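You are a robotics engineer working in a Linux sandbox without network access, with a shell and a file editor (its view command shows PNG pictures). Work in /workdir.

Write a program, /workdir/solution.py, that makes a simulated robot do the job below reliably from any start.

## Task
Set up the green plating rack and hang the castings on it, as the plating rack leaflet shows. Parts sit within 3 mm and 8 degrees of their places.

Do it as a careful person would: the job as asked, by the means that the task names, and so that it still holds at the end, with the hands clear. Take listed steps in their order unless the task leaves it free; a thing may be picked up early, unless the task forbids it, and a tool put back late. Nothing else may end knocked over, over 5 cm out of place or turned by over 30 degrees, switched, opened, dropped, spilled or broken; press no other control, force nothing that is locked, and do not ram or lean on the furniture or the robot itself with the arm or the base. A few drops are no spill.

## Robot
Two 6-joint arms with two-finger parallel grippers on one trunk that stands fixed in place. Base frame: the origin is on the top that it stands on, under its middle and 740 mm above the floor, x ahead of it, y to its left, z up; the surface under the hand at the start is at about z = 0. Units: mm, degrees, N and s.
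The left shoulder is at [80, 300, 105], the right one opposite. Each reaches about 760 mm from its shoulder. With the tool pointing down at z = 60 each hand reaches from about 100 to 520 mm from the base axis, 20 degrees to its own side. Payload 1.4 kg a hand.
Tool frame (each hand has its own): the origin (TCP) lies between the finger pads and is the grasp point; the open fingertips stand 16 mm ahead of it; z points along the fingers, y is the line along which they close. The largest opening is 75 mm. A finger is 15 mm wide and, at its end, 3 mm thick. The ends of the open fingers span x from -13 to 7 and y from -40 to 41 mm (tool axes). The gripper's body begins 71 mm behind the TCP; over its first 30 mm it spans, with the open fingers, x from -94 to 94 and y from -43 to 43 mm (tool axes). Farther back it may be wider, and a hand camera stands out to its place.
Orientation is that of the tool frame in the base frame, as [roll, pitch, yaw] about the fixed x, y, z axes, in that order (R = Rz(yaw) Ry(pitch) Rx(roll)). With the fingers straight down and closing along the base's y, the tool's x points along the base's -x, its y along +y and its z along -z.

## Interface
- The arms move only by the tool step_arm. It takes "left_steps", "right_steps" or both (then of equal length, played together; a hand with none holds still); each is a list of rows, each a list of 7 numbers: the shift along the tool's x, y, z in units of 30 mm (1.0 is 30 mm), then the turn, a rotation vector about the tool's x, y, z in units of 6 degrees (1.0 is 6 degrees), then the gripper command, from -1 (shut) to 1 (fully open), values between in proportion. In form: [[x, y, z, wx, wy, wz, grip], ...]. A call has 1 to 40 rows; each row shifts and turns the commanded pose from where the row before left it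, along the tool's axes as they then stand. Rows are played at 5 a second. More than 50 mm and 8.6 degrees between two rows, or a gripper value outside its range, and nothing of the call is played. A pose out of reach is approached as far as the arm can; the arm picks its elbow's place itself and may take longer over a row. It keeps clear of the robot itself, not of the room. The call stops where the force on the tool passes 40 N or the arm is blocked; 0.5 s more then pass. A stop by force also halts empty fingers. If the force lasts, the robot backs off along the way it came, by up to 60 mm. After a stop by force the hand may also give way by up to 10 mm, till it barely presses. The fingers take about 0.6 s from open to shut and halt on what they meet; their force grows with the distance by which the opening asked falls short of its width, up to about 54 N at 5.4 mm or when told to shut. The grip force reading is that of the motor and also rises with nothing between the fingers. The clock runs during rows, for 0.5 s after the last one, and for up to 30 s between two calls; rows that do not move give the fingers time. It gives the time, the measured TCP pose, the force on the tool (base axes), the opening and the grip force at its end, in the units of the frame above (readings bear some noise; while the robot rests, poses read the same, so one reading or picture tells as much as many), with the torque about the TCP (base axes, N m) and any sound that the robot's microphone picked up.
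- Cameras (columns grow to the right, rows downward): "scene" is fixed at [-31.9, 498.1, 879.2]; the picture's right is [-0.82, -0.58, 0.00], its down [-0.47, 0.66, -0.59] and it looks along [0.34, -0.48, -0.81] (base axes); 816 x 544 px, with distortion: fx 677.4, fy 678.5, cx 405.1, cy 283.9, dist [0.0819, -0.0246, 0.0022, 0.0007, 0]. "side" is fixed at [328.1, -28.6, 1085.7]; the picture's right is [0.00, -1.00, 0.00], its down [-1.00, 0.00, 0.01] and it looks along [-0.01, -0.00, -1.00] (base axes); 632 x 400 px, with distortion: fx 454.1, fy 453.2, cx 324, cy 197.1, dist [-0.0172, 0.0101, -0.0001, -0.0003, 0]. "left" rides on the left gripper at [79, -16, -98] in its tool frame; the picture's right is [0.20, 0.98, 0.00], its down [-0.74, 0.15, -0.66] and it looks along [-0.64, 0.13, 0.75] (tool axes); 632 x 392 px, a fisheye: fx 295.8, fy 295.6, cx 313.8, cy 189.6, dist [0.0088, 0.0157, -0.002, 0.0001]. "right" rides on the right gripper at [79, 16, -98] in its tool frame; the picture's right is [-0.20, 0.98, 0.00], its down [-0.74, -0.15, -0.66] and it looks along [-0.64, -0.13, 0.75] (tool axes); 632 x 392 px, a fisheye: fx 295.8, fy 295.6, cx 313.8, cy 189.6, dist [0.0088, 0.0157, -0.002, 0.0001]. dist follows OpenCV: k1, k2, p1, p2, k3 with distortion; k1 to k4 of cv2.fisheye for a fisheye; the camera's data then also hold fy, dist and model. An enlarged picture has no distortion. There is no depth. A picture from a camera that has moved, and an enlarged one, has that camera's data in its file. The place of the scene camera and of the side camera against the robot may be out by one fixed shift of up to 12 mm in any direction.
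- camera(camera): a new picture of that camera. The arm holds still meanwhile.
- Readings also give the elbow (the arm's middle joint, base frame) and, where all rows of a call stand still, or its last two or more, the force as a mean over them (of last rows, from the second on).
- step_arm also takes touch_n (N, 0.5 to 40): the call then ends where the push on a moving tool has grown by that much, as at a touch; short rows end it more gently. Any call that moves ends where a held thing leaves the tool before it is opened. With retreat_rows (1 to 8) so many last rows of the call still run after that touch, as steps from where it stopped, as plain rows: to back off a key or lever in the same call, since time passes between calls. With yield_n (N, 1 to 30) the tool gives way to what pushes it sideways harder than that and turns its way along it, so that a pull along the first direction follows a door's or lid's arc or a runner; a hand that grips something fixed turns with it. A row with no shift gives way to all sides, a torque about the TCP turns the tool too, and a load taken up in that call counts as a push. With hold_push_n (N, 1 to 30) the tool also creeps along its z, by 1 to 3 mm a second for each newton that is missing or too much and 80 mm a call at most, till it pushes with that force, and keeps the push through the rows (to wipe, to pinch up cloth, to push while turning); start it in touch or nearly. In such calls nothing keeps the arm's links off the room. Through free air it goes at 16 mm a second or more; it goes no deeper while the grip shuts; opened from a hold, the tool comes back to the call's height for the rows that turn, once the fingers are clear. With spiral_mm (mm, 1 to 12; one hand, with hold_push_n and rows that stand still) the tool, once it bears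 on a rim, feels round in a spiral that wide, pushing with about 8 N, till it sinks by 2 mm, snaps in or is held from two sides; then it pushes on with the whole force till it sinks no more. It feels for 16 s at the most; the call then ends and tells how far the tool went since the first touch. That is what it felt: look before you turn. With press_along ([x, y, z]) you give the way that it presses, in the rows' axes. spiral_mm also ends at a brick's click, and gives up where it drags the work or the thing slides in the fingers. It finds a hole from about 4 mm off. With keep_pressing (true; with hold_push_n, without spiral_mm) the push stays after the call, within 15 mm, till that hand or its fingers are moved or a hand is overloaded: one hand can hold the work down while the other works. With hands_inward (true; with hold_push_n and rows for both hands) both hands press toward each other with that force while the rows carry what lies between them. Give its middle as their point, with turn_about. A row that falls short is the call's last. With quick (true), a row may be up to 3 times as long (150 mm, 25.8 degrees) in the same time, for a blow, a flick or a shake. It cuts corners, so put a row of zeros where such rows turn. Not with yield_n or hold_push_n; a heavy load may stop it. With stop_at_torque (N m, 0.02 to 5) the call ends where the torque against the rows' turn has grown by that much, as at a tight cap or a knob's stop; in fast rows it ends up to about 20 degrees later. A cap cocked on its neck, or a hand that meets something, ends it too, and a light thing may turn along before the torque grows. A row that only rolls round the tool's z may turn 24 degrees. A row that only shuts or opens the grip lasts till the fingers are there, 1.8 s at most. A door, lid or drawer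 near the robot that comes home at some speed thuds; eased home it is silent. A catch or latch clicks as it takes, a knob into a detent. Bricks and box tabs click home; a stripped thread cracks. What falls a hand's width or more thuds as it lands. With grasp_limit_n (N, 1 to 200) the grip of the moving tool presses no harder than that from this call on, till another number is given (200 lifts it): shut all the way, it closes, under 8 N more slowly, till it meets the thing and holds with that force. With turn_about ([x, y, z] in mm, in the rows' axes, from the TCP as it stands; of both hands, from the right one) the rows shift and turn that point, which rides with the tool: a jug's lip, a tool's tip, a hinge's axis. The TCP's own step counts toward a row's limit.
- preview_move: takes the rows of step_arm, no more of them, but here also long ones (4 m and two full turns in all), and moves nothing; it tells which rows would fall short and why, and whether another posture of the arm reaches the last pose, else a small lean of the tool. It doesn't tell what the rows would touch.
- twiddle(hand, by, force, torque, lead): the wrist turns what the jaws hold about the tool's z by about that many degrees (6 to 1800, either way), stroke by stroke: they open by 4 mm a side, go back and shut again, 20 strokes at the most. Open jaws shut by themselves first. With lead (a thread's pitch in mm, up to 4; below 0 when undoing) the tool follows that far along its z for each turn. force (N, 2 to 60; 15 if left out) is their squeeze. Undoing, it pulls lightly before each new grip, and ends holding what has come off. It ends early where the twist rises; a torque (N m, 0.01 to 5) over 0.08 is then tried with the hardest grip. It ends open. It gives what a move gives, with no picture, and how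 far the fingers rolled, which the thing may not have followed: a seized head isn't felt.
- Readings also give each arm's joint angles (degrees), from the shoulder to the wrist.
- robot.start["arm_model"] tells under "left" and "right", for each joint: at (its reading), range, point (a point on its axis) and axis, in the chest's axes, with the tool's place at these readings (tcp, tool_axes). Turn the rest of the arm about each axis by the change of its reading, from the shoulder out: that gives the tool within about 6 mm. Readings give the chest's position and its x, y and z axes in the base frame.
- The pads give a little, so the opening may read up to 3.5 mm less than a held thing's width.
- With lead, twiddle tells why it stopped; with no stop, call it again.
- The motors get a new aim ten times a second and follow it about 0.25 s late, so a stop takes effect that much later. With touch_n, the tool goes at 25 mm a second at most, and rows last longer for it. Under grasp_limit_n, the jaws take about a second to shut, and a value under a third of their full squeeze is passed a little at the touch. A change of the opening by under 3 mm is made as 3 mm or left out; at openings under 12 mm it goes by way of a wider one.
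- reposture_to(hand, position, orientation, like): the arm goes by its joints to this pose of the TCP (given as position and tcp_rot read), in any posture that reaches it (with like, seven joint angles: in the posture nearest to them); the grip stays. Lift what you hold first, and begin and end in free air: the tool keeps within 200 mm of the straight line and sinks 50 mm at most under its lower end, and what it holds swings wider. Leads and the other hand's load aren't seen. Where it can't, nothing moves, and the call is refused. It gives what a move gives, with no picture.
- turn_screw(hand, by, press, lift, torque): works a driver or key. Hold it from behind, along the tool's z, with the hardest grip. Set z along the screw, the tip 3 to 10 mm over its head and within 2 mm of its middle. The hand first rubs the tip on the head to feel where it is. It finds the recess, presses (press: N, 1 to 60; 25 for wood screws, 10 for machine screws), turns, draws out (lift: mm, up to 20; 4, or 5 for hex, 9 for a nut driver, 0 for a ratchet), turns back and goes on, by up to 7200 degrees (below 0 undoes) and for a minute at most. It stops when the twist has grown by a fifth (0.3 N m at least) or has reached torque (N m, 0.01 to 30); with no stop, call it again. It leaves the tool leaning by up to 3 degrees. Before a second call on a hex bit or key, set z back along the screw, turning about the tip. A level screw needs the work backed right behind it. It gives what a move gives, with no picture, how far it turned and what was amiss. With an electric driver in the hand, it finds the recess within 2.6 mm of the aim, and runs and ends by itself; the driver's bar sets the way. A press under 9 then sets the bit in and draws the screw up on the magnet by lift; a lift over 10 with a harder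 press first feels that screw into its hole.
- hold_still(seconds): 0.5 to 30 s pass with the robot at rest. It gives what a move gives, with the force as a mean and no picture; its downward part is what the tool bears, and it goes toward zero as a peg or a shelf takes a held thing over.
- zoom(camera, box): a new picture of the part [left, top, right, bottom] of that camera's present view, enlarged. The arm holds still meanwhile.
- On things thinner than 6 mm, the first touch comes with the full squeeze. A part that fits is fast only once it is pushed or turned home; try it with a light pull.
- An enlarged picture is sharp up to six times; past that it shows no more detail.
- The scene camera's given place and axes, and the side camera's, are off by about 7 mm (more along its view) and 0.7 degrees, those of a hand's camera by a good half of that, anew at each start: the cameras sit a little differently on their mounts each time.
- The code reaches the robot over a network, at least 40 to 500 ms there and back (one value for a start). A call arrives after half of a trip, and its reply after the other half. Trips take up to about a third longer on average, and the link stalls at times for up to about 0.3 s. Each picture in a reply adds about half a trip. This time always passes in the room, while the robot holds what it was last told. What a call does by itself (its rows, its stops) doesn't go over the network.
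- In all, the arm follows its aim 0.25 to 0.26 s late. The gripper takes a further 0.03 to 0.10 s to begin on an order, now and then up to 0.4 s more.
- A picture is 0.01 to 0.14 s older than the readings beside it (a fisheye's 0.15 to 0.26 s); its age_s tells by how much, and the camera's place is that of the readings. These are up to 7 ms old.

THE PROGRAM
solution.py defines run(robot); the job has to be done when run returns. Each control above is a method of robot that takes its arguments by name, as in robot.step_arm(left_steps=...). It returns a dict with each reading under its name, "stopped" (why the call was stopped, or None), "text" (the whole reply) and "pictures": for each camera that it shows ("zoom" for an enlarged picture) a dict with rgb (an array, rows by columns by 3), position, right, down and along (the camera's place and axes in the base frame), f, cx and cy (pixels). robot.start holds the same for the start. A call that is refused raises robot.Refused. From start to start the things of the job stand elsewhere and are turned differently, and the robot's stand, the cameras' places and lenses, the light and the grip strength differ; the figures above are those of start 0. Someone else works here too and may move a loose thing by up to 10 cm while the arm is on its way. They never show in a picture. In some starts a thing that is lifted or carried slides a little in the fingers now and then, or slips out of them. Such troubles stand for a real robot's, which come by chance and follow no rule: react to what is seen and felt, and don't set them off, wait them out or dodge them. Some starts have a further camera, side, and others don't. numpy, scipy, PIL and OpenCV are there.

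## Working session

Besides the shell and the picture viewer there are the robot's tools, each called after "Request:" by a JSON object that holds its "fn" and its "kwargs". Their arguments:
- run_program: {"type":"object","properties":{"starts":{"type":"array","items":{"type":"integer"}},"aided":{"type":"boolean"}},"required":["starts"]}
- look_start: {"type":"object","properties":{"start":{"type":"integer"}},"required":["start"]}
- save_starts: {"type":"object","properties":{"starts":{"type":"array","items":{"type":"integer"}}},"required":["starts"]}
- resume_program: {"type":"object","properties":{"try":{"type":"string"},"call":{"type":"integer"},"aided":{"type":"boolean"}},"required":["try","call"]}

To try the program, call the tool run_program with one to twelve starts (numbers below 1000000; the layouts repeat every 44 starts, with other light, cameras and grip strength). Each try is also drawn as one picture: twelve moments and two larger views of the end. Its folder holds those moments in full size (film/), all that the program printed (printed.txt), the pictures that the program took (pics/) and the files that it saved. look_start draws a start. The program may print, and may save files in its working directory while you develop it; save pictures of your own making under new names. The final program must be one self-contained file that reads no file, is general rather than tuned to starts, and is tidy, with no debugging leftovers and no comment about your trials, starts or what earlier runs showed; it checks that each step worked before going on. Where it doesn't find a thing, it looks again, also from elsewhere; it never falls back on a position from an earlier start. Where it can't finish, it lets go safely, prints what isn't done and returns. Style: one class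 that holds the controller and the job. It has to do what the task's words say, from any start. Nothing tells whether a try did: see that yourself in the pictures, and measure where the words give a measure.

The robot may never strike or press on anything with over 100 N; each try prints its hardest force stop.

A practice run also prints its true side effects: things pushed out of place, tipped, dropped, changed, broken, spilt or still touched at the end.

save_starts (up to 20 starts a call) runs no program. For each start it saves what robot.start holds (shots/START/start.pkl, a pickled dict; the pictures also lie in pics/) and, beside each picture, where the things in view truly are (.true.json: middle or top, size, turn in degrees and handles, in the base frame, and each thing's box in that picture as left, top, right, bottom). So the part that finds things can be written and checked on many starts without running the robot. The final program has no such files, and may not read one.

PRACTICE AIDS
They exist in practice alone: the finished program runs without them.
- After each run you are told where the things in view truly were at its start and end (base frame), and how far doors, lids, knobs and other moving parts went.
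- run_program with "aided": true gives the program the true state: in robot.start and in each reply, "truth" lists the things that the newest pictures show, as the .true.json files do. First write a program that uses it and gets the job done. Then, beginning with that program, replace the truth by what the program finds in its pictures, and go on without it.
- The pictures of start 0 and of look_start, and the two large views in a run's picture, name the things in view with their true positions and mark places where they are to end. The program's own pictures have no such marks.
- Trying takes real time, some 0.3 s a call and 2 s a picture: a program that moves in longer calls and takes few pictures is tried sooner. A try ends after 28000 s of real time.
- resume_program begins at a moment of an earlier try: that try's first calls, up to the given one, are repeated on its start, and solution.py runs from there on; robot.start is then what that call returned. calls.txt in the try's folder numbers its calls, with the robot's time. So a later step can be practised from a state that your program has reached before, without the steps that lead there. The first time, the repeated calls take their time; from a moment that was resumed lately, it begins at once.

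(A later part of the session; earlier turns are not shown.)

```bash
cd /workdir && cat src/p5.py | head -420
```

```text
    # ------------------------------------------------------------ planning

    def way_in(self, kind, tool, on_rack):
        """The tool's poses, from far to near, by which it comes to `tool`."""
        if on_rack:
            high = THREADING.get(kind)
            shifts = [(-42, 0, high + 5), (-21, 0, high), (-2, 0, high)] if high else [(-8, 0, 33), (0, 0, 26)]
            shifts = np.array(shifts) @ self.rack.pose[:3, :3].T
        else:
            shifts = np.outer([45, 25, 9], unit(UP - tool[:3, 1] * tool[2, 1]))
        return [frame(*shift) @ tool for shift in shifts] + [tool]

    def best_reach(self, arm, kind, pose, grasp, on_rack, ignored=None):
        """The best tool pose for a grasp on a part at `pose`, with its cost; None if there is no room or reach."""
        others = self.robot_balls([])
        offsets = self.errors[arm.part][:6]
        tools = pose @ LIKENESSES[kind] @ grasp.pose
        q = angles_for(arm.side, tools) - offsets
        costs = 5 * abs(np.arcsin(np.clip(tools[:, 2, 1], -1, 1))) + norm(q[:, 4:] / [70, 120], axis=1)
        costs += max(0, -arm.side * pose[1, 3] - 100) / 60
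        costs[(leeway(q) < .5) | (tools[:, 2, 2] > .1)] = np.inf
        best, least = None, -1.5 - self.daring * (not on_rack)
        for tool, cost in sorted(zip(tools, costs), key=lambda pair: pair[1]):
            if cost >= (best.cost if best else np.inf):
                break
            poses = self.way_in(kind, tool, on_rack)[::-1] + [tool @ frame(z=-BACK_OFF)] * on_rack
            path = angles_for(arm.side, np.array(poses))
            path += self.solve(arm, tool) - path[0]
            spare, room, doubtful = leeway(path).min(), 2.5, False
            if spare < 1:
                continue
            cramped = arm.body_room - min(self.body_gap(arm, angles) for angles in path[[0, -1]])
            cost += max(0, 9 - spare) / 3 + max(0, 65 - path[0, 2]) / 8 + max(0, cramped + 20) / 8
            if cramped > 25 or best and cost >= best.cost:
                continue
            for at, angles in zip(poses, path):
                balls = self.body_balls(arm, angles, at, grasp.width + SPARE_OPENING[on_rack])
                room = self.gap(balls, others, [ignored], room)
                doubtful |= self.clutter_gap(balls, True) < 0
                if room < least and (on_rack or room < least - 5.5 or self.gap(balls * [1, 1, 1, .8], others, [ignored], 0.) < least):
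                    break
            else:
                if on_rack and kind in RADIUS:  # it may sit deeper in the fingers than planned
                    deeper = frame(*self.rack.pose[:3, :3] @ [3, 0, 5]) @ tool
                    cost += 2 - 2 * gap_to(SHAPES['frame'], self.rack.pose, self.body_balls(arm, path[0], deeper, grasp.width + 4), 1.)
                cost += (2.5 - room) / 2 + 4 * doubtful + TIGHT * ((room < 0 or spare < 3 or cramped > 0) + 1. * (room < -1.5))
                if not best or cost < best.cost:
                    best = Bag(tool=tool, cost=cost)
        return best

    def best_turn(self, seat, yaw):
        """The best arm and grasp for turning a hook that stands in its socket by `yaw` off its heading."""
        options = []
        for arm, grasp in itertools.product(self.arms, TURNING_GRASPS):
            reaches = list(itertools.takewhile(bool, (
                self.best_reach(arm, 'hook', self.rack.pose @ seat.pose @ frame(rz=angle), grasp, True, seat.thing)
                for angle in (yaw, yaw / 2, 0))))
            if len(reaches) == 3:
                options.append(Bag(arm=arm, grasp=grasp, cost=grasp.cost + max(reach.cost for reach in reaches)))
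        return cheapest(options)

    def best_seating(self, arm, seat, grasp):
        """How a part held so goes into its seat.  A hook may go in askew if it can be turned afterwards."""
        for yaw in sorted(range(-120, 121, 10), key=abs) if seat.kind == 'hook' else [0]:
            reach = self.best_reach(arm, seat.kind, self.rack.pose @ seat.aim @ frame(rz=yaw), grasp, True, arm.held)
            if reach and (yaw == 0 or self.best_turn(seat, yaw)):
                reach.cost += abs(yaw) / 30 + 2 * (yaw != 0)
                return reach
        return None

    def best_release(self, arm, thing, pose, grasp):
        """How a part held so is set down at a pose on the table."""
        reach = self.best_reach(arm, thing.kind, released_at(thing.kind, pose, grasp), grasp, False, thing)
        return reach and Bag(**vars(reach), pose=pose)

    def free_places(self, thing):
        """Poses on the bare table at which a part could be set down, or a casting fall over, nearest first."""
        points, others = SHAPES[thing.kind].balls[:, :3], np.vstack([MAST, FEET])
        points = np.vstack([points, RADIUS.get(thing.kind, 0) * CORNERS * [1.5, .5, 0]])
        rests = resting(thing.kind)
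        rests = rests[:1] if thing.kind in RADIUS and abs(thing.pose[2, 0]) < .7 else rests[:2]
        spots = np.mgrid[170:490:45., -400:410:40.].reshape(2, -1).T
        for spot in sorted(spots, key=lambda spot: norm(spot - thing.pose[:2, 3])):
            for rest, yaw in itertools.product(rests, range(0, 360, 30)):
                pose = frame(*spot, rz=yaw) @ rest
                around = np.c_[apply(pose, points)[:, :2], np.full((len(points), 2), 20)]
                if self.open_table[map_cells(around)].all() and self.gap(around, others, [thing], 0.) >= 0:
                    yield pose

    def tries_with(self, arm, grasp, pose):
        return sum(.5 + (tried.arm is arm and tried.grasp is grasp) for tried in self.tries if norm(tried.at - pose[:3, 3]) < 15)

    def plan(self, seat):
        """Which part to take for a seat, with which arm and grasp, and where to set it down first if need be."""
        kind = seat.kind
        finals = [(arm, grasp, reach.cost) for arm, grasp in itertools.product(self.arms, GRASPS[kind])
                  if (reach := self.best_seating(arm, seat, grasp))]

        def picks(thing, pose, choices):
            return [Bag(arm=arm, grasp=grasp, thing=thing, via=None,
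                        cost=cost + grasp.cost + reach.cost + pose[0, 3] / 100 + 4 * self.tries_with(arm, grasp, pose))
                    for arm, grasp, cost in choices if (reach := self.best_reach(arm, kind, pose, grasp, False, thing))]

        options = [pick for thing in self.loose(kind) for pick in picks(thing, thing.pose, finals)]
        if not finals or any(pick.cost < TIGHT for pick in options):
            return cheapest(options)
        for thing in self.loose(kind):
            shifts = itertools.product(self.arms, SHIFTING_GRASPS[kind], [0])
            firsts = sorted(picks(thing, thing.pose, shifts), key=lambda pick: pick.cost)[:16]
            found = 0
            for pose in self.free_places(thing) if firsts else ():
                first, down = next(((pick, reach) for pick in firsts
                                    if (reach := self.best_release(pick.arm, thing, pose, righted(pick.grasp)))), (None, None))
                if first:
                    second = cheapest(picks(thing, pose, finals))
                    onward = second.cost if second else 4 * TIGHT - min(150, norm((pose - thing.pose)[:3, 3])) / 20
                    options.append(Bag(**{**vars(first), 'via': pose, 'cost': (first.cost + down.cost) / 2 + onward}))
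                    found += (onward < TIGHT) + bool(second) / 2
                if found > 15:
                    break
            if any(pick.cost < .7 * TIGHT for pick in options):
                break
        return cheapest(options)

    # ------------------------------------------------------------ taking and placing

    def sight_part(self, arm, thing, near, first):
        """Measures a part anew, around the point `near`, with a hand's camera; tells whether it is still there."""
        shape, is_bar, doubt = CLOSE_UPS[thing.kind], thing.kind == 'bar', 4. if first else 1.5
        points = apply(thing.pose, shape.balls[:, :3])
        view = self.look_at(arm.name, points[norm(points - near, axis=1) < 75], (5 + 4 * doubt) * (1 + is_bar), 3)
        hidden = self.masked_for(view, thing)
        turns = {'bar': [.4, .4, doubt / 2], 'hook': [1, 1, 2 * doubt]}.get(thing.kind, [.2] * 3)
        around = [frame(*shift) @ thing.pose for shift in itertools.product((-2.5 * doubt, 0, 2.5 * doubt), repeat=3)]
        searches = [([thing.pose], [doubt, doubt, doubt / 2, *turns]), (around, [1.25 * doubt] * 3 + [1, 1, 2 * doubt])]
        found = likeliest((best_fit(view, shape, *search, hidden) for search in searches), shape.colour)
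        if not found or abs((found.pose - thing.pose)[:3, 3]).max() > doubt * (2 + 4 * found.score) \
                or first and is_bar and not bar_ends_show(view, found.pose, hidden):
            return False
        in_hand = inv(self.tool_pose(arm)) @ found.pose
        if first:
            self.correct_arm(arm, apply(found.pose @ inv(thing.pose), near), near)
        thing.pose = self.tool_pose(arm) @ in_hand
        return True

    @staticmethod
    def holds_well(arm):
        return -3.5 < arm.opening - arm.width < 2

    def sight_held(self, arm, view=None, margin=.12):
        """Measures how the part lies between the fingers, allowing for its having tipped there."""
        kind, tool = arm.held.kind, self.tool_pose(arm)
        if not self.holds_well(arm):
            raise Setback(f'the {arm.name} hand has lost the {kind}')
        points = apply(arm.hold, SHAPES[kind].balls[:, :3])
        view = view or self.look_at(arm.name, apply(tool, points[points[:, 0] > -45]), 10, 3)
        self.carry_along()
        hidden = self.masked_for(view, arm.held)

        def tipped(tip, turns):
            guess = frame(z=12, ry=tip) @ frame(z=-12) @ arm.hold
            return fit(view, CLOSE_UPS[kind], tool @ guess, spread([2.5, .5, 2.5, *turns], inv(guess) @ frame(z=12)), hidden)

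        askew = 3 if kind in RADIUS else .5
        ways = [(0, [.15] * 3)] * (kind in RADIUS) + [(tip, [askew, 5, askew]) for tip in sorted(range(-75, 76, 15), key=abs)]
        found = likeliest(itertools.starmap(tipped, ways), SHAPES[kind].colour, margin)
        if not found:
            raise Setback(f'the {kind} has shifted in the {arm.name} hand')
        arm.hold = inv(tool) @ found.pose
        self.carry_along()
        return found

    def watch(self, arm, thing, tool):
        """Stands the idle arm where its camera will see from the side a part that `arm` brings to the rack."""
        idle, goal, shape = self.other(arm), self.solve(arm, tool), SHAPES[thing.kind]
        if arm.held:
            thing.pose = tool @ arm.hold
        middle = thing.pose[:3, 3]
        busy_ray = unit(middle - (tool @ arm.mount)[:3, 3])
        others = self.room_for(arm, tool)

        def promise(q):
            camera = self.tool_pose(idle, q) @ idle.mount
            seen = apply(inv(camera), middle)
            framed = seen[2] > 0 and (abs(seen[:2] / seen[2] - [0, -.2]) < [.6, .25]).all()
            return framed * norm(np.cross(busy_ray, unit(middle - camera[:3, 3])))

        def merit(q):
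            posed = self.tool_pose(idle, q)
            balls = self.body_balls(idle, q, posed, idle.opening)
            if balls[:, 2].min() < 95 or self.gap(balls, others, [thing], 20., True) < 20:
                return -1.
            view = Bag(name=idle.name, rgb=np.zeros((200, 200)), f=500., centre=np.zeros(2), pose=posed @ idle.mount)
            view.centre = 100 - project(view, middle)
            view.hidden = self.robot_mask(view, [(idle, q, posed), (arm, goal, tool)])
            shown, whole = (len(outline(view, shape, thing.pose, hidden)[0])
                            for hidden in (self.masked_for(view, thing), 0 * view.hidden))
            return promise(q) * shown / max(1, whole)

        best, best_merit = idle.q, merit(idle.q) if promise(idle.q) else 0.
        if best_merit < .18:
            around = np.random.default_rng(0).uniform([-35, -3, -25, -35, -35, -100], [35, 45, 25, 3, 35, 100], (3000, 6))
            postures = (q for q in PARKED + [self.idle_swing(idle, self.rack.pose) + 12 * idle.side, 0, 0, 0, 0, 0] + around
                        if promise(q) > .5)
            merits = ((q, value) for q in postures if (value := merit(q)) >= 0)
            best = max([(best, best_merit + .05), *itertools.islice(merits, 20)], key=lambda pair: pair[1])[0]
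        self.carry_along()
        if best is not idle.q:
            self.travel(idle, best)

    def sight_at_rack(self, arm, thing, free=False):
        """Measures a part against the rack: across its line of sight with this hand, and along it with the other."""
        shape = CLOSE_UPS[thing.kind]
        self.carry_along()
        try:
            side_view = self.sight_rack(self.other(arm), thing.pose[:3, 3])
            side_pose = inv(self.rack.pose) @ side_view.pose
        except Setback:
            side_view = None
        view = self.sight_rack(arm)
        expected = thing.pose
        if arm.held:
            found = self.sight_held(arm, view, .12 * (thing.kind not in RADIUS))
        else:
            ways = [[1.5] * 3 + [.15] * 3] * (thing.kind in RADIUS) + [[far] * 3 + SEAT_PLAY[thing.kind] for far in (1.5, 5)]
            found = likeliest((fit(view, shape, thing.pose, spread(way), self.masked_for(view, thing)) for way in ways),
                              shape.colour)
        if not found:
            return False
        if thing.kind in RADIUS and not free:  # it may have tipped on its prong, so its size tells little
            ray = unit((found.pose - view.pose)[:3, 3])
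            found.pose = frame(*ray * (ray @ (expected - found.pose)[:3, 3])) @ found.pose
        if side_view:
            side_view.pose = self.rack.pose @ side_pose
            side_view.hidden = self.robot_mask(side_view)
            found = self.refit(side_view, shape, thing, found, view)
        thing.on_rack = inv(self.rack.pose) @ found.pose
        if arm.held:
            arm.hold = inv(self.tool_pose(arm)) @ found.pose
        self.carry_along()
        return True

    def refit(self, view, shape, thing, found, first_view):
        """Improves a fit, chiefly along the line of sight of the view that it came from."""
        camera = apply(inv(found.pose), first_view.pose[:3, 3])
        spot = np.array([0, 60 * np.sign(camera[1]) * (thing.kind == 'bar'), 0])
        ray = unit(spot - camera)
        turns = [.15] * 3 if thing.kind in RADIUS else [.4 * play for play in SEAT_PLAY[thing.kind]]
        cov = found.cov + spread([.35] * 3 + turns, frame(*spot))
        cov[:3, :3] += 3 ** 2 * np.outer(ray, ray)
        better = fit(view, shape, found.pose, cov, self.masked_for(view, thing), (7, 5, 4, 3, 3))
        return better if better.score > GOOD_SCORE[shape.colour] else found

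    def pick(self, arm, thing, grasp):
        """Closes a hand on a part, looking at it twice on the way."""
        on_rack = thing.seat is not None
        reach = self.best_reach(arm, thing.kind, thing.pose, grasp, on_rack, thing)
        if not reach:
            raise Setback(f'no room to take the {thing.kind}')
        self.make_way(arm, reach.tool)
        self.get_in_step(arm, afresh=True)
        grip = inv(thing.pose) @ reach.tool

        def way():
            if on_rack and thing.kind == 'bar':
                return [thing.pose @ grip @ frame(z=-back) for back in (36, 15, 0)]
            return self.way_in(thing.kind, thing.pose @ grip, on_rack)

        self.travel(arm, self.solve(arm, way()[0]), grasp.width + SPARE_OPENING[on_rack])
        arm.way_out = [self.tool_pose(arm)]
        for first, part in ((True, slice(1, -1)), (False, slice(-1, None))):
            if on_rack:
                self.sight_rack(arm)
            elif not self.sight_part(arm, thing, reach.tool[:3, 3], first):
                self.empty_places.append(thing.pose[:3, 3])
                self.forget(thing)
                raise Setback(f'the {thing.kind} is not where it was')
            self.glide(arm, way()[part], 7.)
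        target = thing.pose @ grip
        if norm((self.tool_pose(arm) - target)[:3, 3]) > 6:
            self.in_doubt = True
            raise Setback(f'something is in the way to the {thing.kind}')
        self.settle(arm, target, target @ frame(z=12), [1.2, 1.8, 1.2, 2.5, 3, 2.5])
        hold = inv(self.tool_pose(arm)) @ thing.pose
        arm.held, arm.width = thing, grasp.width
        arm.hold = arm.first_hold = grasp.righting @ frame(*(hold - inv(grip))[:3] @ grip[:, 3] * [1, 0, 1]) @ inv(grip)
        self.set_grip(arm, 0)
        if not self.holds_well(arm):
            raise Setback(f'the fingers missed the {thing.kind}')

    def lift(self, arm):
        """Brings the part that a hand has just closed on clear of the table, or out of its seat."""
        tool, seat = self.tool_pose(arm), arm.held.seat
        if seat:
            arm.held.seat = seat.thing = None
            arm.way_out = self.way_in(seat.kind, tool, True)[-2::-1]
            self.back_out(arm)
        else:
            heights = [height for height in (20, 45) if leeway(self.solve(arm, frame(z=height) @ tool)) > 0]
            self.glide(arm, [frame(z=max(heights, default=10)) @ tool], 10., free=False)
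            arm.way_out = []
        if arm.held.kind not in RADIUS or not self.holds_well(arm):
            self.sight_held(arm)

    def let_go(self, arm):
        self.carry_along()
        thing, arm.held = arm.held, None
        thing.on_rack = inv(self.rack.pose) @ thing.pose
        self.set_grip(arm, arm.width + SPARE_OPENING[bool(thing.seat)])
        arm.way_out = [self.tool_pose(arm) @ frame(z=-BACK_OFF)]
        if thing.seat and thing.kind in RADIUS:  # it rolls to the middle of its prong, and the fingers follow it there
            aside = np.clip((inv(self.rack.pose) @ thing.pose - thing.seat.pose)[1, 3], -4, 4)
            follow = frame(*self.rack.pose[:3, :3] @ [-1.5, .6 - aside, 0]) @ self.tool_pose(arm)
            arm.way_out = [follow @ frame(z=-back) for back in (1.5, BACK_OFF)]
        self.back_out(arm)

    def back_out(self, arm):
        """Leaves the way it came.  A held part is first raised on the spot, so that it catches on nothing."""
        poses, arm.way_out = [pose for pose in arm.way_out if leeway(self.solve(arm, pose)) > 0], []
        if poses and arm.held:
            tool = self.tool_pose(arm)
            raised = frame(z=max(0, (poses.pop(0) - tool)[2, 3])) @ tool
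            self.glide(arm, [raised], 5., free=False)
            self.settle(arm, raised, frame(*raised[:3, 3]), [4, 3, 2.5, 5, 5, 5], False)
        if poses:
            self.glide(arm, poses, 10., free=False)

    def touch_down(self, arm, target):
        """Lowers the tool through `target` until it stays behind its command; gives how high above it that is."""
        for height in (2, -3, -8, -13):
            self.glide(arm, [frame(z=height) @ target], 3., free=False)
            reached = self.tool_pose(arm)[2, 3] - target[2, 3]
            if reached > height + 3:
                break
        return reached

    def set_down(self, arm, places):
        """Sets the held part on the table, at the handiest of these places; one that has tipped is swung down."""
        thing, places = arm.held, list(places)
        for hold in [arm.hold, arm.first_hold] + [inv(grasp.pose) for grasp in GRASPS[thing.kind] if thing.kind in RADIUS]:
            grasp = Bag(pose=inv(hold), width=arm.width)
            reaches = (self.best_release(arm, thing, pose, grasp) for pose in places)
            if reach := cheapest(itertools.islice(filter(None, reaches), 15)):
                break
        else:
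            raise Setback(f'no room to set the {thing.kind} down')
        target, tip = reach.tool, twist(arm.hold @ inv(hold)) * (thing.kind not in RADIUS)
        lowest = min(SHAPES[thing.kind].balls[:, :3], key=lambda point: apply(target @ arm.hold, point)[2])
        ends = [apply(target @ frame(*share * tip) @ hold, lowest) for share in np.linspace(1, 0, 6)]
        swing = [frame(*ends[-1] - end) @ target for end in ends if ends[-1][2] - end[2] > 10] + [frame(z=10) @ target]
        self.make_way(arm, target)
        self.travel(arm, self.solve(arm, frame(z=25 / len(swing)) @ swing[0]))
        arm.way_out = [frame(z=35) @ target]
        self.glide(arm, swing, free=False)
        self.settle(arm, swing[-1], frame(*(swing[-1] @ hold)[:3, 3]), [5, 5, 8, 1.5, 1.5, 5], False)
        if self.touch_down(arm, target) > 12:
            self.open_table[map_cells(apply(target @ hold, SHAPES[thing.kind].balls[:, :3]))] = False
            raise Setback(f'something is in the way of the {thing.kind}')
        self.drive(arm, [arm.q + self.errors[arm.part][12:18] * arm.play], 3., free=False)  # eases the pressure
        self.in_doubt |= hold is not arm.hold
        arm.hold = hold
        self.let_go(arm)
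        thing.pose = frame(*(thing.pose - target @ hold)[:2, 3]) @ reach.pose
        self.set_aside.append((thing.kind, thing.pose))

    def bring(self, arm, place, tolerance=None, about=np.eye(4), look=False, pace=6., free=True):
        """Brings the held part to a pose in the rack's frame, with a fresh look if asked; tells whether it got there."""
        self.glide(arm, [self.rack.pose @ place @ inv(arm.hold)], pace, free)
        if norm(self.held_miss(arm, place, inv(arm.hold))[:3]) > 7:
            return False
        hold = arm.hold
        if look:
            self.sight_at_rack(arm, arm.held, free)
        if not tolerance:
            return True
        if norm(twist(inv(hold) @ arm.hold)[3:]) > 12:  # too much to make up for so near to the rack
            arm.hold = hold
            return False
        point = self.rack.pose @ frame(*(place @ about)[:3, 3])
        self.settle(arm, self.rack.pose @ place @ inv(arm.hold), point, tolerance, free)
        return (abs(self.held_miss(arm, place, about)) < np.add(tolerance, 1.3)).all()

    def held_miss(self, arm, place, about=np.eye(4)):
        """How far the held part's point `about` is from where it would be at `place`, in the rack's axes."""
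        point = self.rack.pose @ frame(*(place @ about)[:3, 3])
        return twist(inv(point) @ self.tool_pose(arm) @ arm.hold @ inv(self.rack.pose @ place) @ point)

    def lay_bar(self, arm, place):
        """Dips the bar's near end into its pocket, slides it to the pocket's end wall, and lowers the far end."""
        end = np.sign(inv(arm.hold)[1, 3])
        corner = frame(0, end * 115.5, -9)

        def tilted(along, up, tilt):
            return place @ corner @ frame(0, end * along, up, rx=-end * tilt) @ inv(corner)

        return (self.bring(arm, tilted(-5.5, 23, 3), look=True)
                and self.bring(arm, tilted(-5.5, 18.5, 3), [.6, 2, 1.8, .8, 2, .5], corner)
                and self.bring(arm, tilted(-5, 9, 3), [.8, 3, 2.5, .8, 2, .4], frame(y=-end * 60), free=False)
                and self.bring(arm, tilted(2, 8, 3), pace=3., free=False)
                and self.bring(arm, tilted(1.5, 0, 0), pace=3., look=True, free=False)
                and abs(self.held_miss(arm, place)[2:4]) @ [1, 2] < 9)

    def hang_casting(self, arm, place):
        """Threads the casting over the prong's lip and lowers it on to the prong."""
        high = THREADING[arm.held.kind]
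        if not (self.bring(arm, frame(-21, 0, high) @ place, [4, 1.8, 1.8, 4, 3, 3])
                and self.bring(arm, frame(-2, 0, high) @ place, [2, 2, 3, 4, 2.5, 2], look=True)):
            return False
        self.bring(arm, frame(-.3, .5, 5) @ place, [.6, 1.2, 2, 4, 2.5, 2], look=True, pace=3., free=False)
        if self.held_miss(arm, place)[0] > -5:
            self.bring(arm, frame(-.3, .5, 1.3) @ place, [1, 1.5, 1.3, 4, 2.5, 2], pace=3., free=False)
        return (abs(self.held_miss(arm, place)[:3]) < [5, 4, 4]).all()

    def plant_hook(self, arm, place):
        """Lowers the hook's stem into the socket, aiming anew whenever it lands on the rim."""
        tip = frame(z=-24)
        dips = (self.bring(arm, frame(z=20.5) @ place, [.5, .5, 2, 1, 1, 3], tip, look=True)
                and self.bring(arm, frame(z=9) @ place, [1, 1, 3, 1, 1, 3], tip, pace=3., free=False) for _ in range(4))
        return (self.bring(arm, frame(z=26) @ place, [1, 1, 3, 1, 1, 3], tip, look=True) and any(dips)
                and self.bring(arm, frame(z=-1) @ place, pace=3., look=True, free=False)
```

```bash
cd /workdir && grep -n "def " src/p4.py && sed -n '/def identify/,/def find_tray/p' src/p4.py && cat a37.py v.py
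```

```text
3:    def camera_pose(self, name):
9:    def raw_pixels(self, name, points):
19:    def take_view(self, name, middle, size, focal_limit=np.inf, before=None):
33:    def robot_mask(self, view, postures=None, before=None):
44:    def look_at(self, name, points, margin, detail=5):
56:    def wide_views(self, name):
61:    def masked(self, view, *shown, margin=2):
69:    def masked_for(self, view, part):
79:    def carry_along(self):
91:    def doubt_rack(self, shift, turn):
94:    def move_rack_to(self, pose):
99:    def find_rack(self):
113:    def check_rack(self):
121:    def gauge_shape(self):
130:    def error_rows(self, pose_for):
135:    def correct_arm(self, arm, seen, surveyed):
145:    def sight_rack(self, arm, near=None):
158:        def seen(errors):
186:    def sight_fingers(self, arm):
201:    def viewpoints(self, arm):
219:    def calibrate_arm(self, arm):
234:    def gauged_view(self, name):
245:    def loose(self, kind):
248:    def seated(self, kind):
251:    def missing(self, kind):
254:    def is_wanted(self, kind, pose):
259:    def note(self, kind, pose):
262:    def forget(self, thing):
268:    def top_under(self, point):
273:    def identify(self, view, kind, blob):
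278:        def on_patch(pose):
296:    def tray_places(self, wide):
304:    def find_tray(self, wide):
330:    def silver_blobs(self, wide):
340:    def warm_blobs(self, wide):
349:    def find_parts(self, wide):
370:    def clutter_at(self, point):
375:    def seen_cells(self, masks):
378:    def map_walls(self):
387:    def map_clutter(self):
407:    def overview(self, name):
415:    def survey(self):
439:    def raise_arm(self, arm):
444:    def get_ready(self):
    def identify(self, view, kind, blob):
        """The pose in which a part of this kind explains a patch best."""
        shape, hidden, top = SHAPES[kind], self.masked(view), self.top_under(blob.middle)
        pixel = project(view, blob.middle)

        def on_patch(pose):
            middle = pose[:3, :3] @ shape.edges[:, :3].mean(0) + [0, 0, pose[2, 3]]
            return frame(*(ground(view, pixel, middle[2]) - middle)) @ pose

        if kind == 'hook':
            poses = [frame(z=top, rz=yaw) @ rest for rest in resting(kind) for yaw in range(0, 360, 15)]
        elif kind in RADIUS:
            upright, flat = resting(kind)
            poses = [frame(z=min(top, 5), rz=yaw) @ upright for yaw in range(0, 180, 15)] + [frame(z=top) @ flat]
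        else:  # a bar's body looks much the same however it lies, so its prongs have to tell
            spare, fits = max(0, 231 - blob.length) / 2, []
            for (number, rest), turn in itertools.product(enumerate(resting(kind)), (90, -90)):
                poses = [frame(z=top, rz=blob.heading + turn) @ frame(y=shift) @ rest for shift in {0, -spare, spare}]
                found = best_fit(view, shape, list(map(on_patch, poses)), [4, 4, 1, 1.5, 1.5, 3], hidden)
                fits.append((found.score + support(view, SHAPES['prongs'], found.pose, hidden) / 2 - number / 12, found))
            return max(fits, key=lambda pair: pair[0])[1]
        return best_fit(view, shape, list(map(on_patch, poses)), [4, 4, 1, 1.5, 1.5, 9], hidden)

    def tray_places(self, wide):
        """Sets of poses to try for the tray: the one in which it was last seen, then those that a wide view suggests."""
        yield from ([tray.pose] for tray in self.loose('tray'))
        allowed = (MAP_CELLS[..., :2] @ self.walls[:, :2].T + self.walls[:, 2] < -30).all(-1)
        allowed &= (norm(MAP_CELLS, axis=-1) < 750) & (MAP_CELLS[..., 0] > 100)
        for guess in tray_guesses(wide, self.masked(wide), allowed):
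            yield [guess @ frame(rz=turn) for turn in (0, 90, -7, 83, 7, 97)]

    def find_tray(self, wide):
# bar identification on stored views
from v import *
for r in sys.argv[1:]:
    D=load(r);seen=set()
    for n,f in enumerate(D['fits']):
        if f['who']!='identify' or f['kind']!='bar' or f['score']<.5 or f['v'] in seen: continue
        seen.add(f['v']);f,v,h,sh=fitview(D,n);mid=f['pose'][:3,3];px=project(v,mid);hd=np.degrees(np.arctan2(f['pose'][1,1],f['pose'][0,1]));out=[]
        for (k,rest),turn in itertools.product(enumerate(resting('bar')),(-90,90)):
            P=frame(rz=hd+turn)@rest;m=P[:3,:3]@sh.edges[:,:3].mean(0)+[0,0,P[2,3]];P=frame(*(ground(v,px,m[2])-m))@P
            g=best_fit(v,sh,[P],[4,4,1,1.5,1.5,3],h);s=support(v,SHAPES['prongs'],g.pose,h);out.append((g.score,s,g.score+s/2-k/12))
        o=np.array(out);b=o[:,2].argmax();print(r,n,v.name[:2],'best',b,'margin %.2f'%(o[b,2]-np.sort(o[:,2])[-2]),'|',' '.join('%.0f/%.0f'%(100*a,100*s) for a,s,_ in out))
"""v.py run fit-numbers... | who=NAME | view=N | map"""
from dv import *
def rundir(r):
    a=str(r).split('.');return glob.glob(f'/workdir/runs/{int(a[0]):03d}_'+('start'+a[1] if a[1:] else '*'))[0]
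def load(r):
    D=pickle.load(open(rundir(r)+'/dbg.pkl','rb'))
    if 'obs' not in D: D['obs']=[o for p in sorted(glob.glob(rundir(r)+'/obs*.pkl')) for o in pickle.load(open(p,'rb'))]
    return D
def fitview(D,n):
    f=D['fits'][n];v=getview(D,f['v']);v.pose=f['cam'];return f,v,cv2.imdecode(f['hidden'],0),{**SHAPES,'cbar':CLOSE_UPS['bar']}.get(f['kind']) or (hand_shape(75.) if f['kind']=='dark' else SHAPES['frame'])
def fitim(D,n,S):
    f,v,h,sh=fitview(D,n);return over(v,[(sh,f['pose'])],S,hidden=h,txt=f"#{n} {f['who']} {f['score']:.2f}")
def getview(D,i):
    o=D['obs'][i];return Bag(name=o['name'],rgb=cv2.imdecode(o['jpg'],1),f=o['f'],centre=o['centre'],pose=o['pose'],cache={},hidden=cv2.imdecode(o['hidden'],0),id=i)
def job(D):
    j=object.__new__(PlatingRackJob);vars(j).update(D['st']);return j
def mapim(j,z=2):
    d=j.clutter_depth;im=np.dstack([(d>0)*np.where(j.clutter_tall,200,110)+30]*3).astype(np.uint8);im=cv2.resize(im,None,fx=z,fy=z,interpolation=0)
    for t in j.things:
        for H in apply(t.pose,SHAPES[t.kind].hulls): cv2.fillConvexPoly(im,cv2.convexHull(((H[:,:2]-MAP_LOW)[:,::-1]/MAP_CELL*z).astype(np.int32)),{'green':(0,200,0),'pale':(90,60,60),'silver':(255,255,255)}.get(SHAPES[t.kind].colour,(0,140,255)))
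    return im[::-1,::-1].copy()
if __name__=='__main__':
    ims=[];S=400;N=4
    for a in sys.argv[1:]:
        if a[0]=='r' and a[1].isdigit(): D=load(a[1:])
        elif a[0]=='s' and a[1:].isdigit(): S=int(a[1:]);N=1600//S
        elif a=='map': m=mapim(job(D));ims.append(cv2.resize(m,None,fx=S/800,fy=S/800,interpolation=cv2.INTER_AREA))
        elif a[0]=='v': ims.append(over(getview(D,int(a[1:])),[],S,txt=a))
        else:
            F=[int(a)] if a.isdigit() else range(*map(int,a.split(':'))) if ':' in a else [n for n,f in enumerate(D['fits']) if a in f['who']+' '+f['kind']]
            ims+=[fitim(D,n,S) for n in F]
    show(ims,min(N,len(ims)))
def fullview(r,D,i,pxmm,T=None,cam=None):
    o=D['obs'][i];p=sorted(glob.glob(rundir(r)+'/pics/*zoom*.png'),key=lambda s:int(s.split('/')[-1].split('_')[0]))[i];rgb=cv2.imread(p)[...,::-1];v=getview(D,i);k=rgb.shape[1]/v.rgb.shape[1];J=json.load(open(p[:-4]+'.json'))
    k=min(1,pxmm*norm(T[:3,3]-cam[:3,3])/J['f']);w=mkview(dict(J,rgb=np.ascontiguousarray(rgb)),cam,k);w.hidden=cv2.resize(v.hidden,w.rgb.shape[1::-1],interpolation=0);w.name=v.name;return w
```

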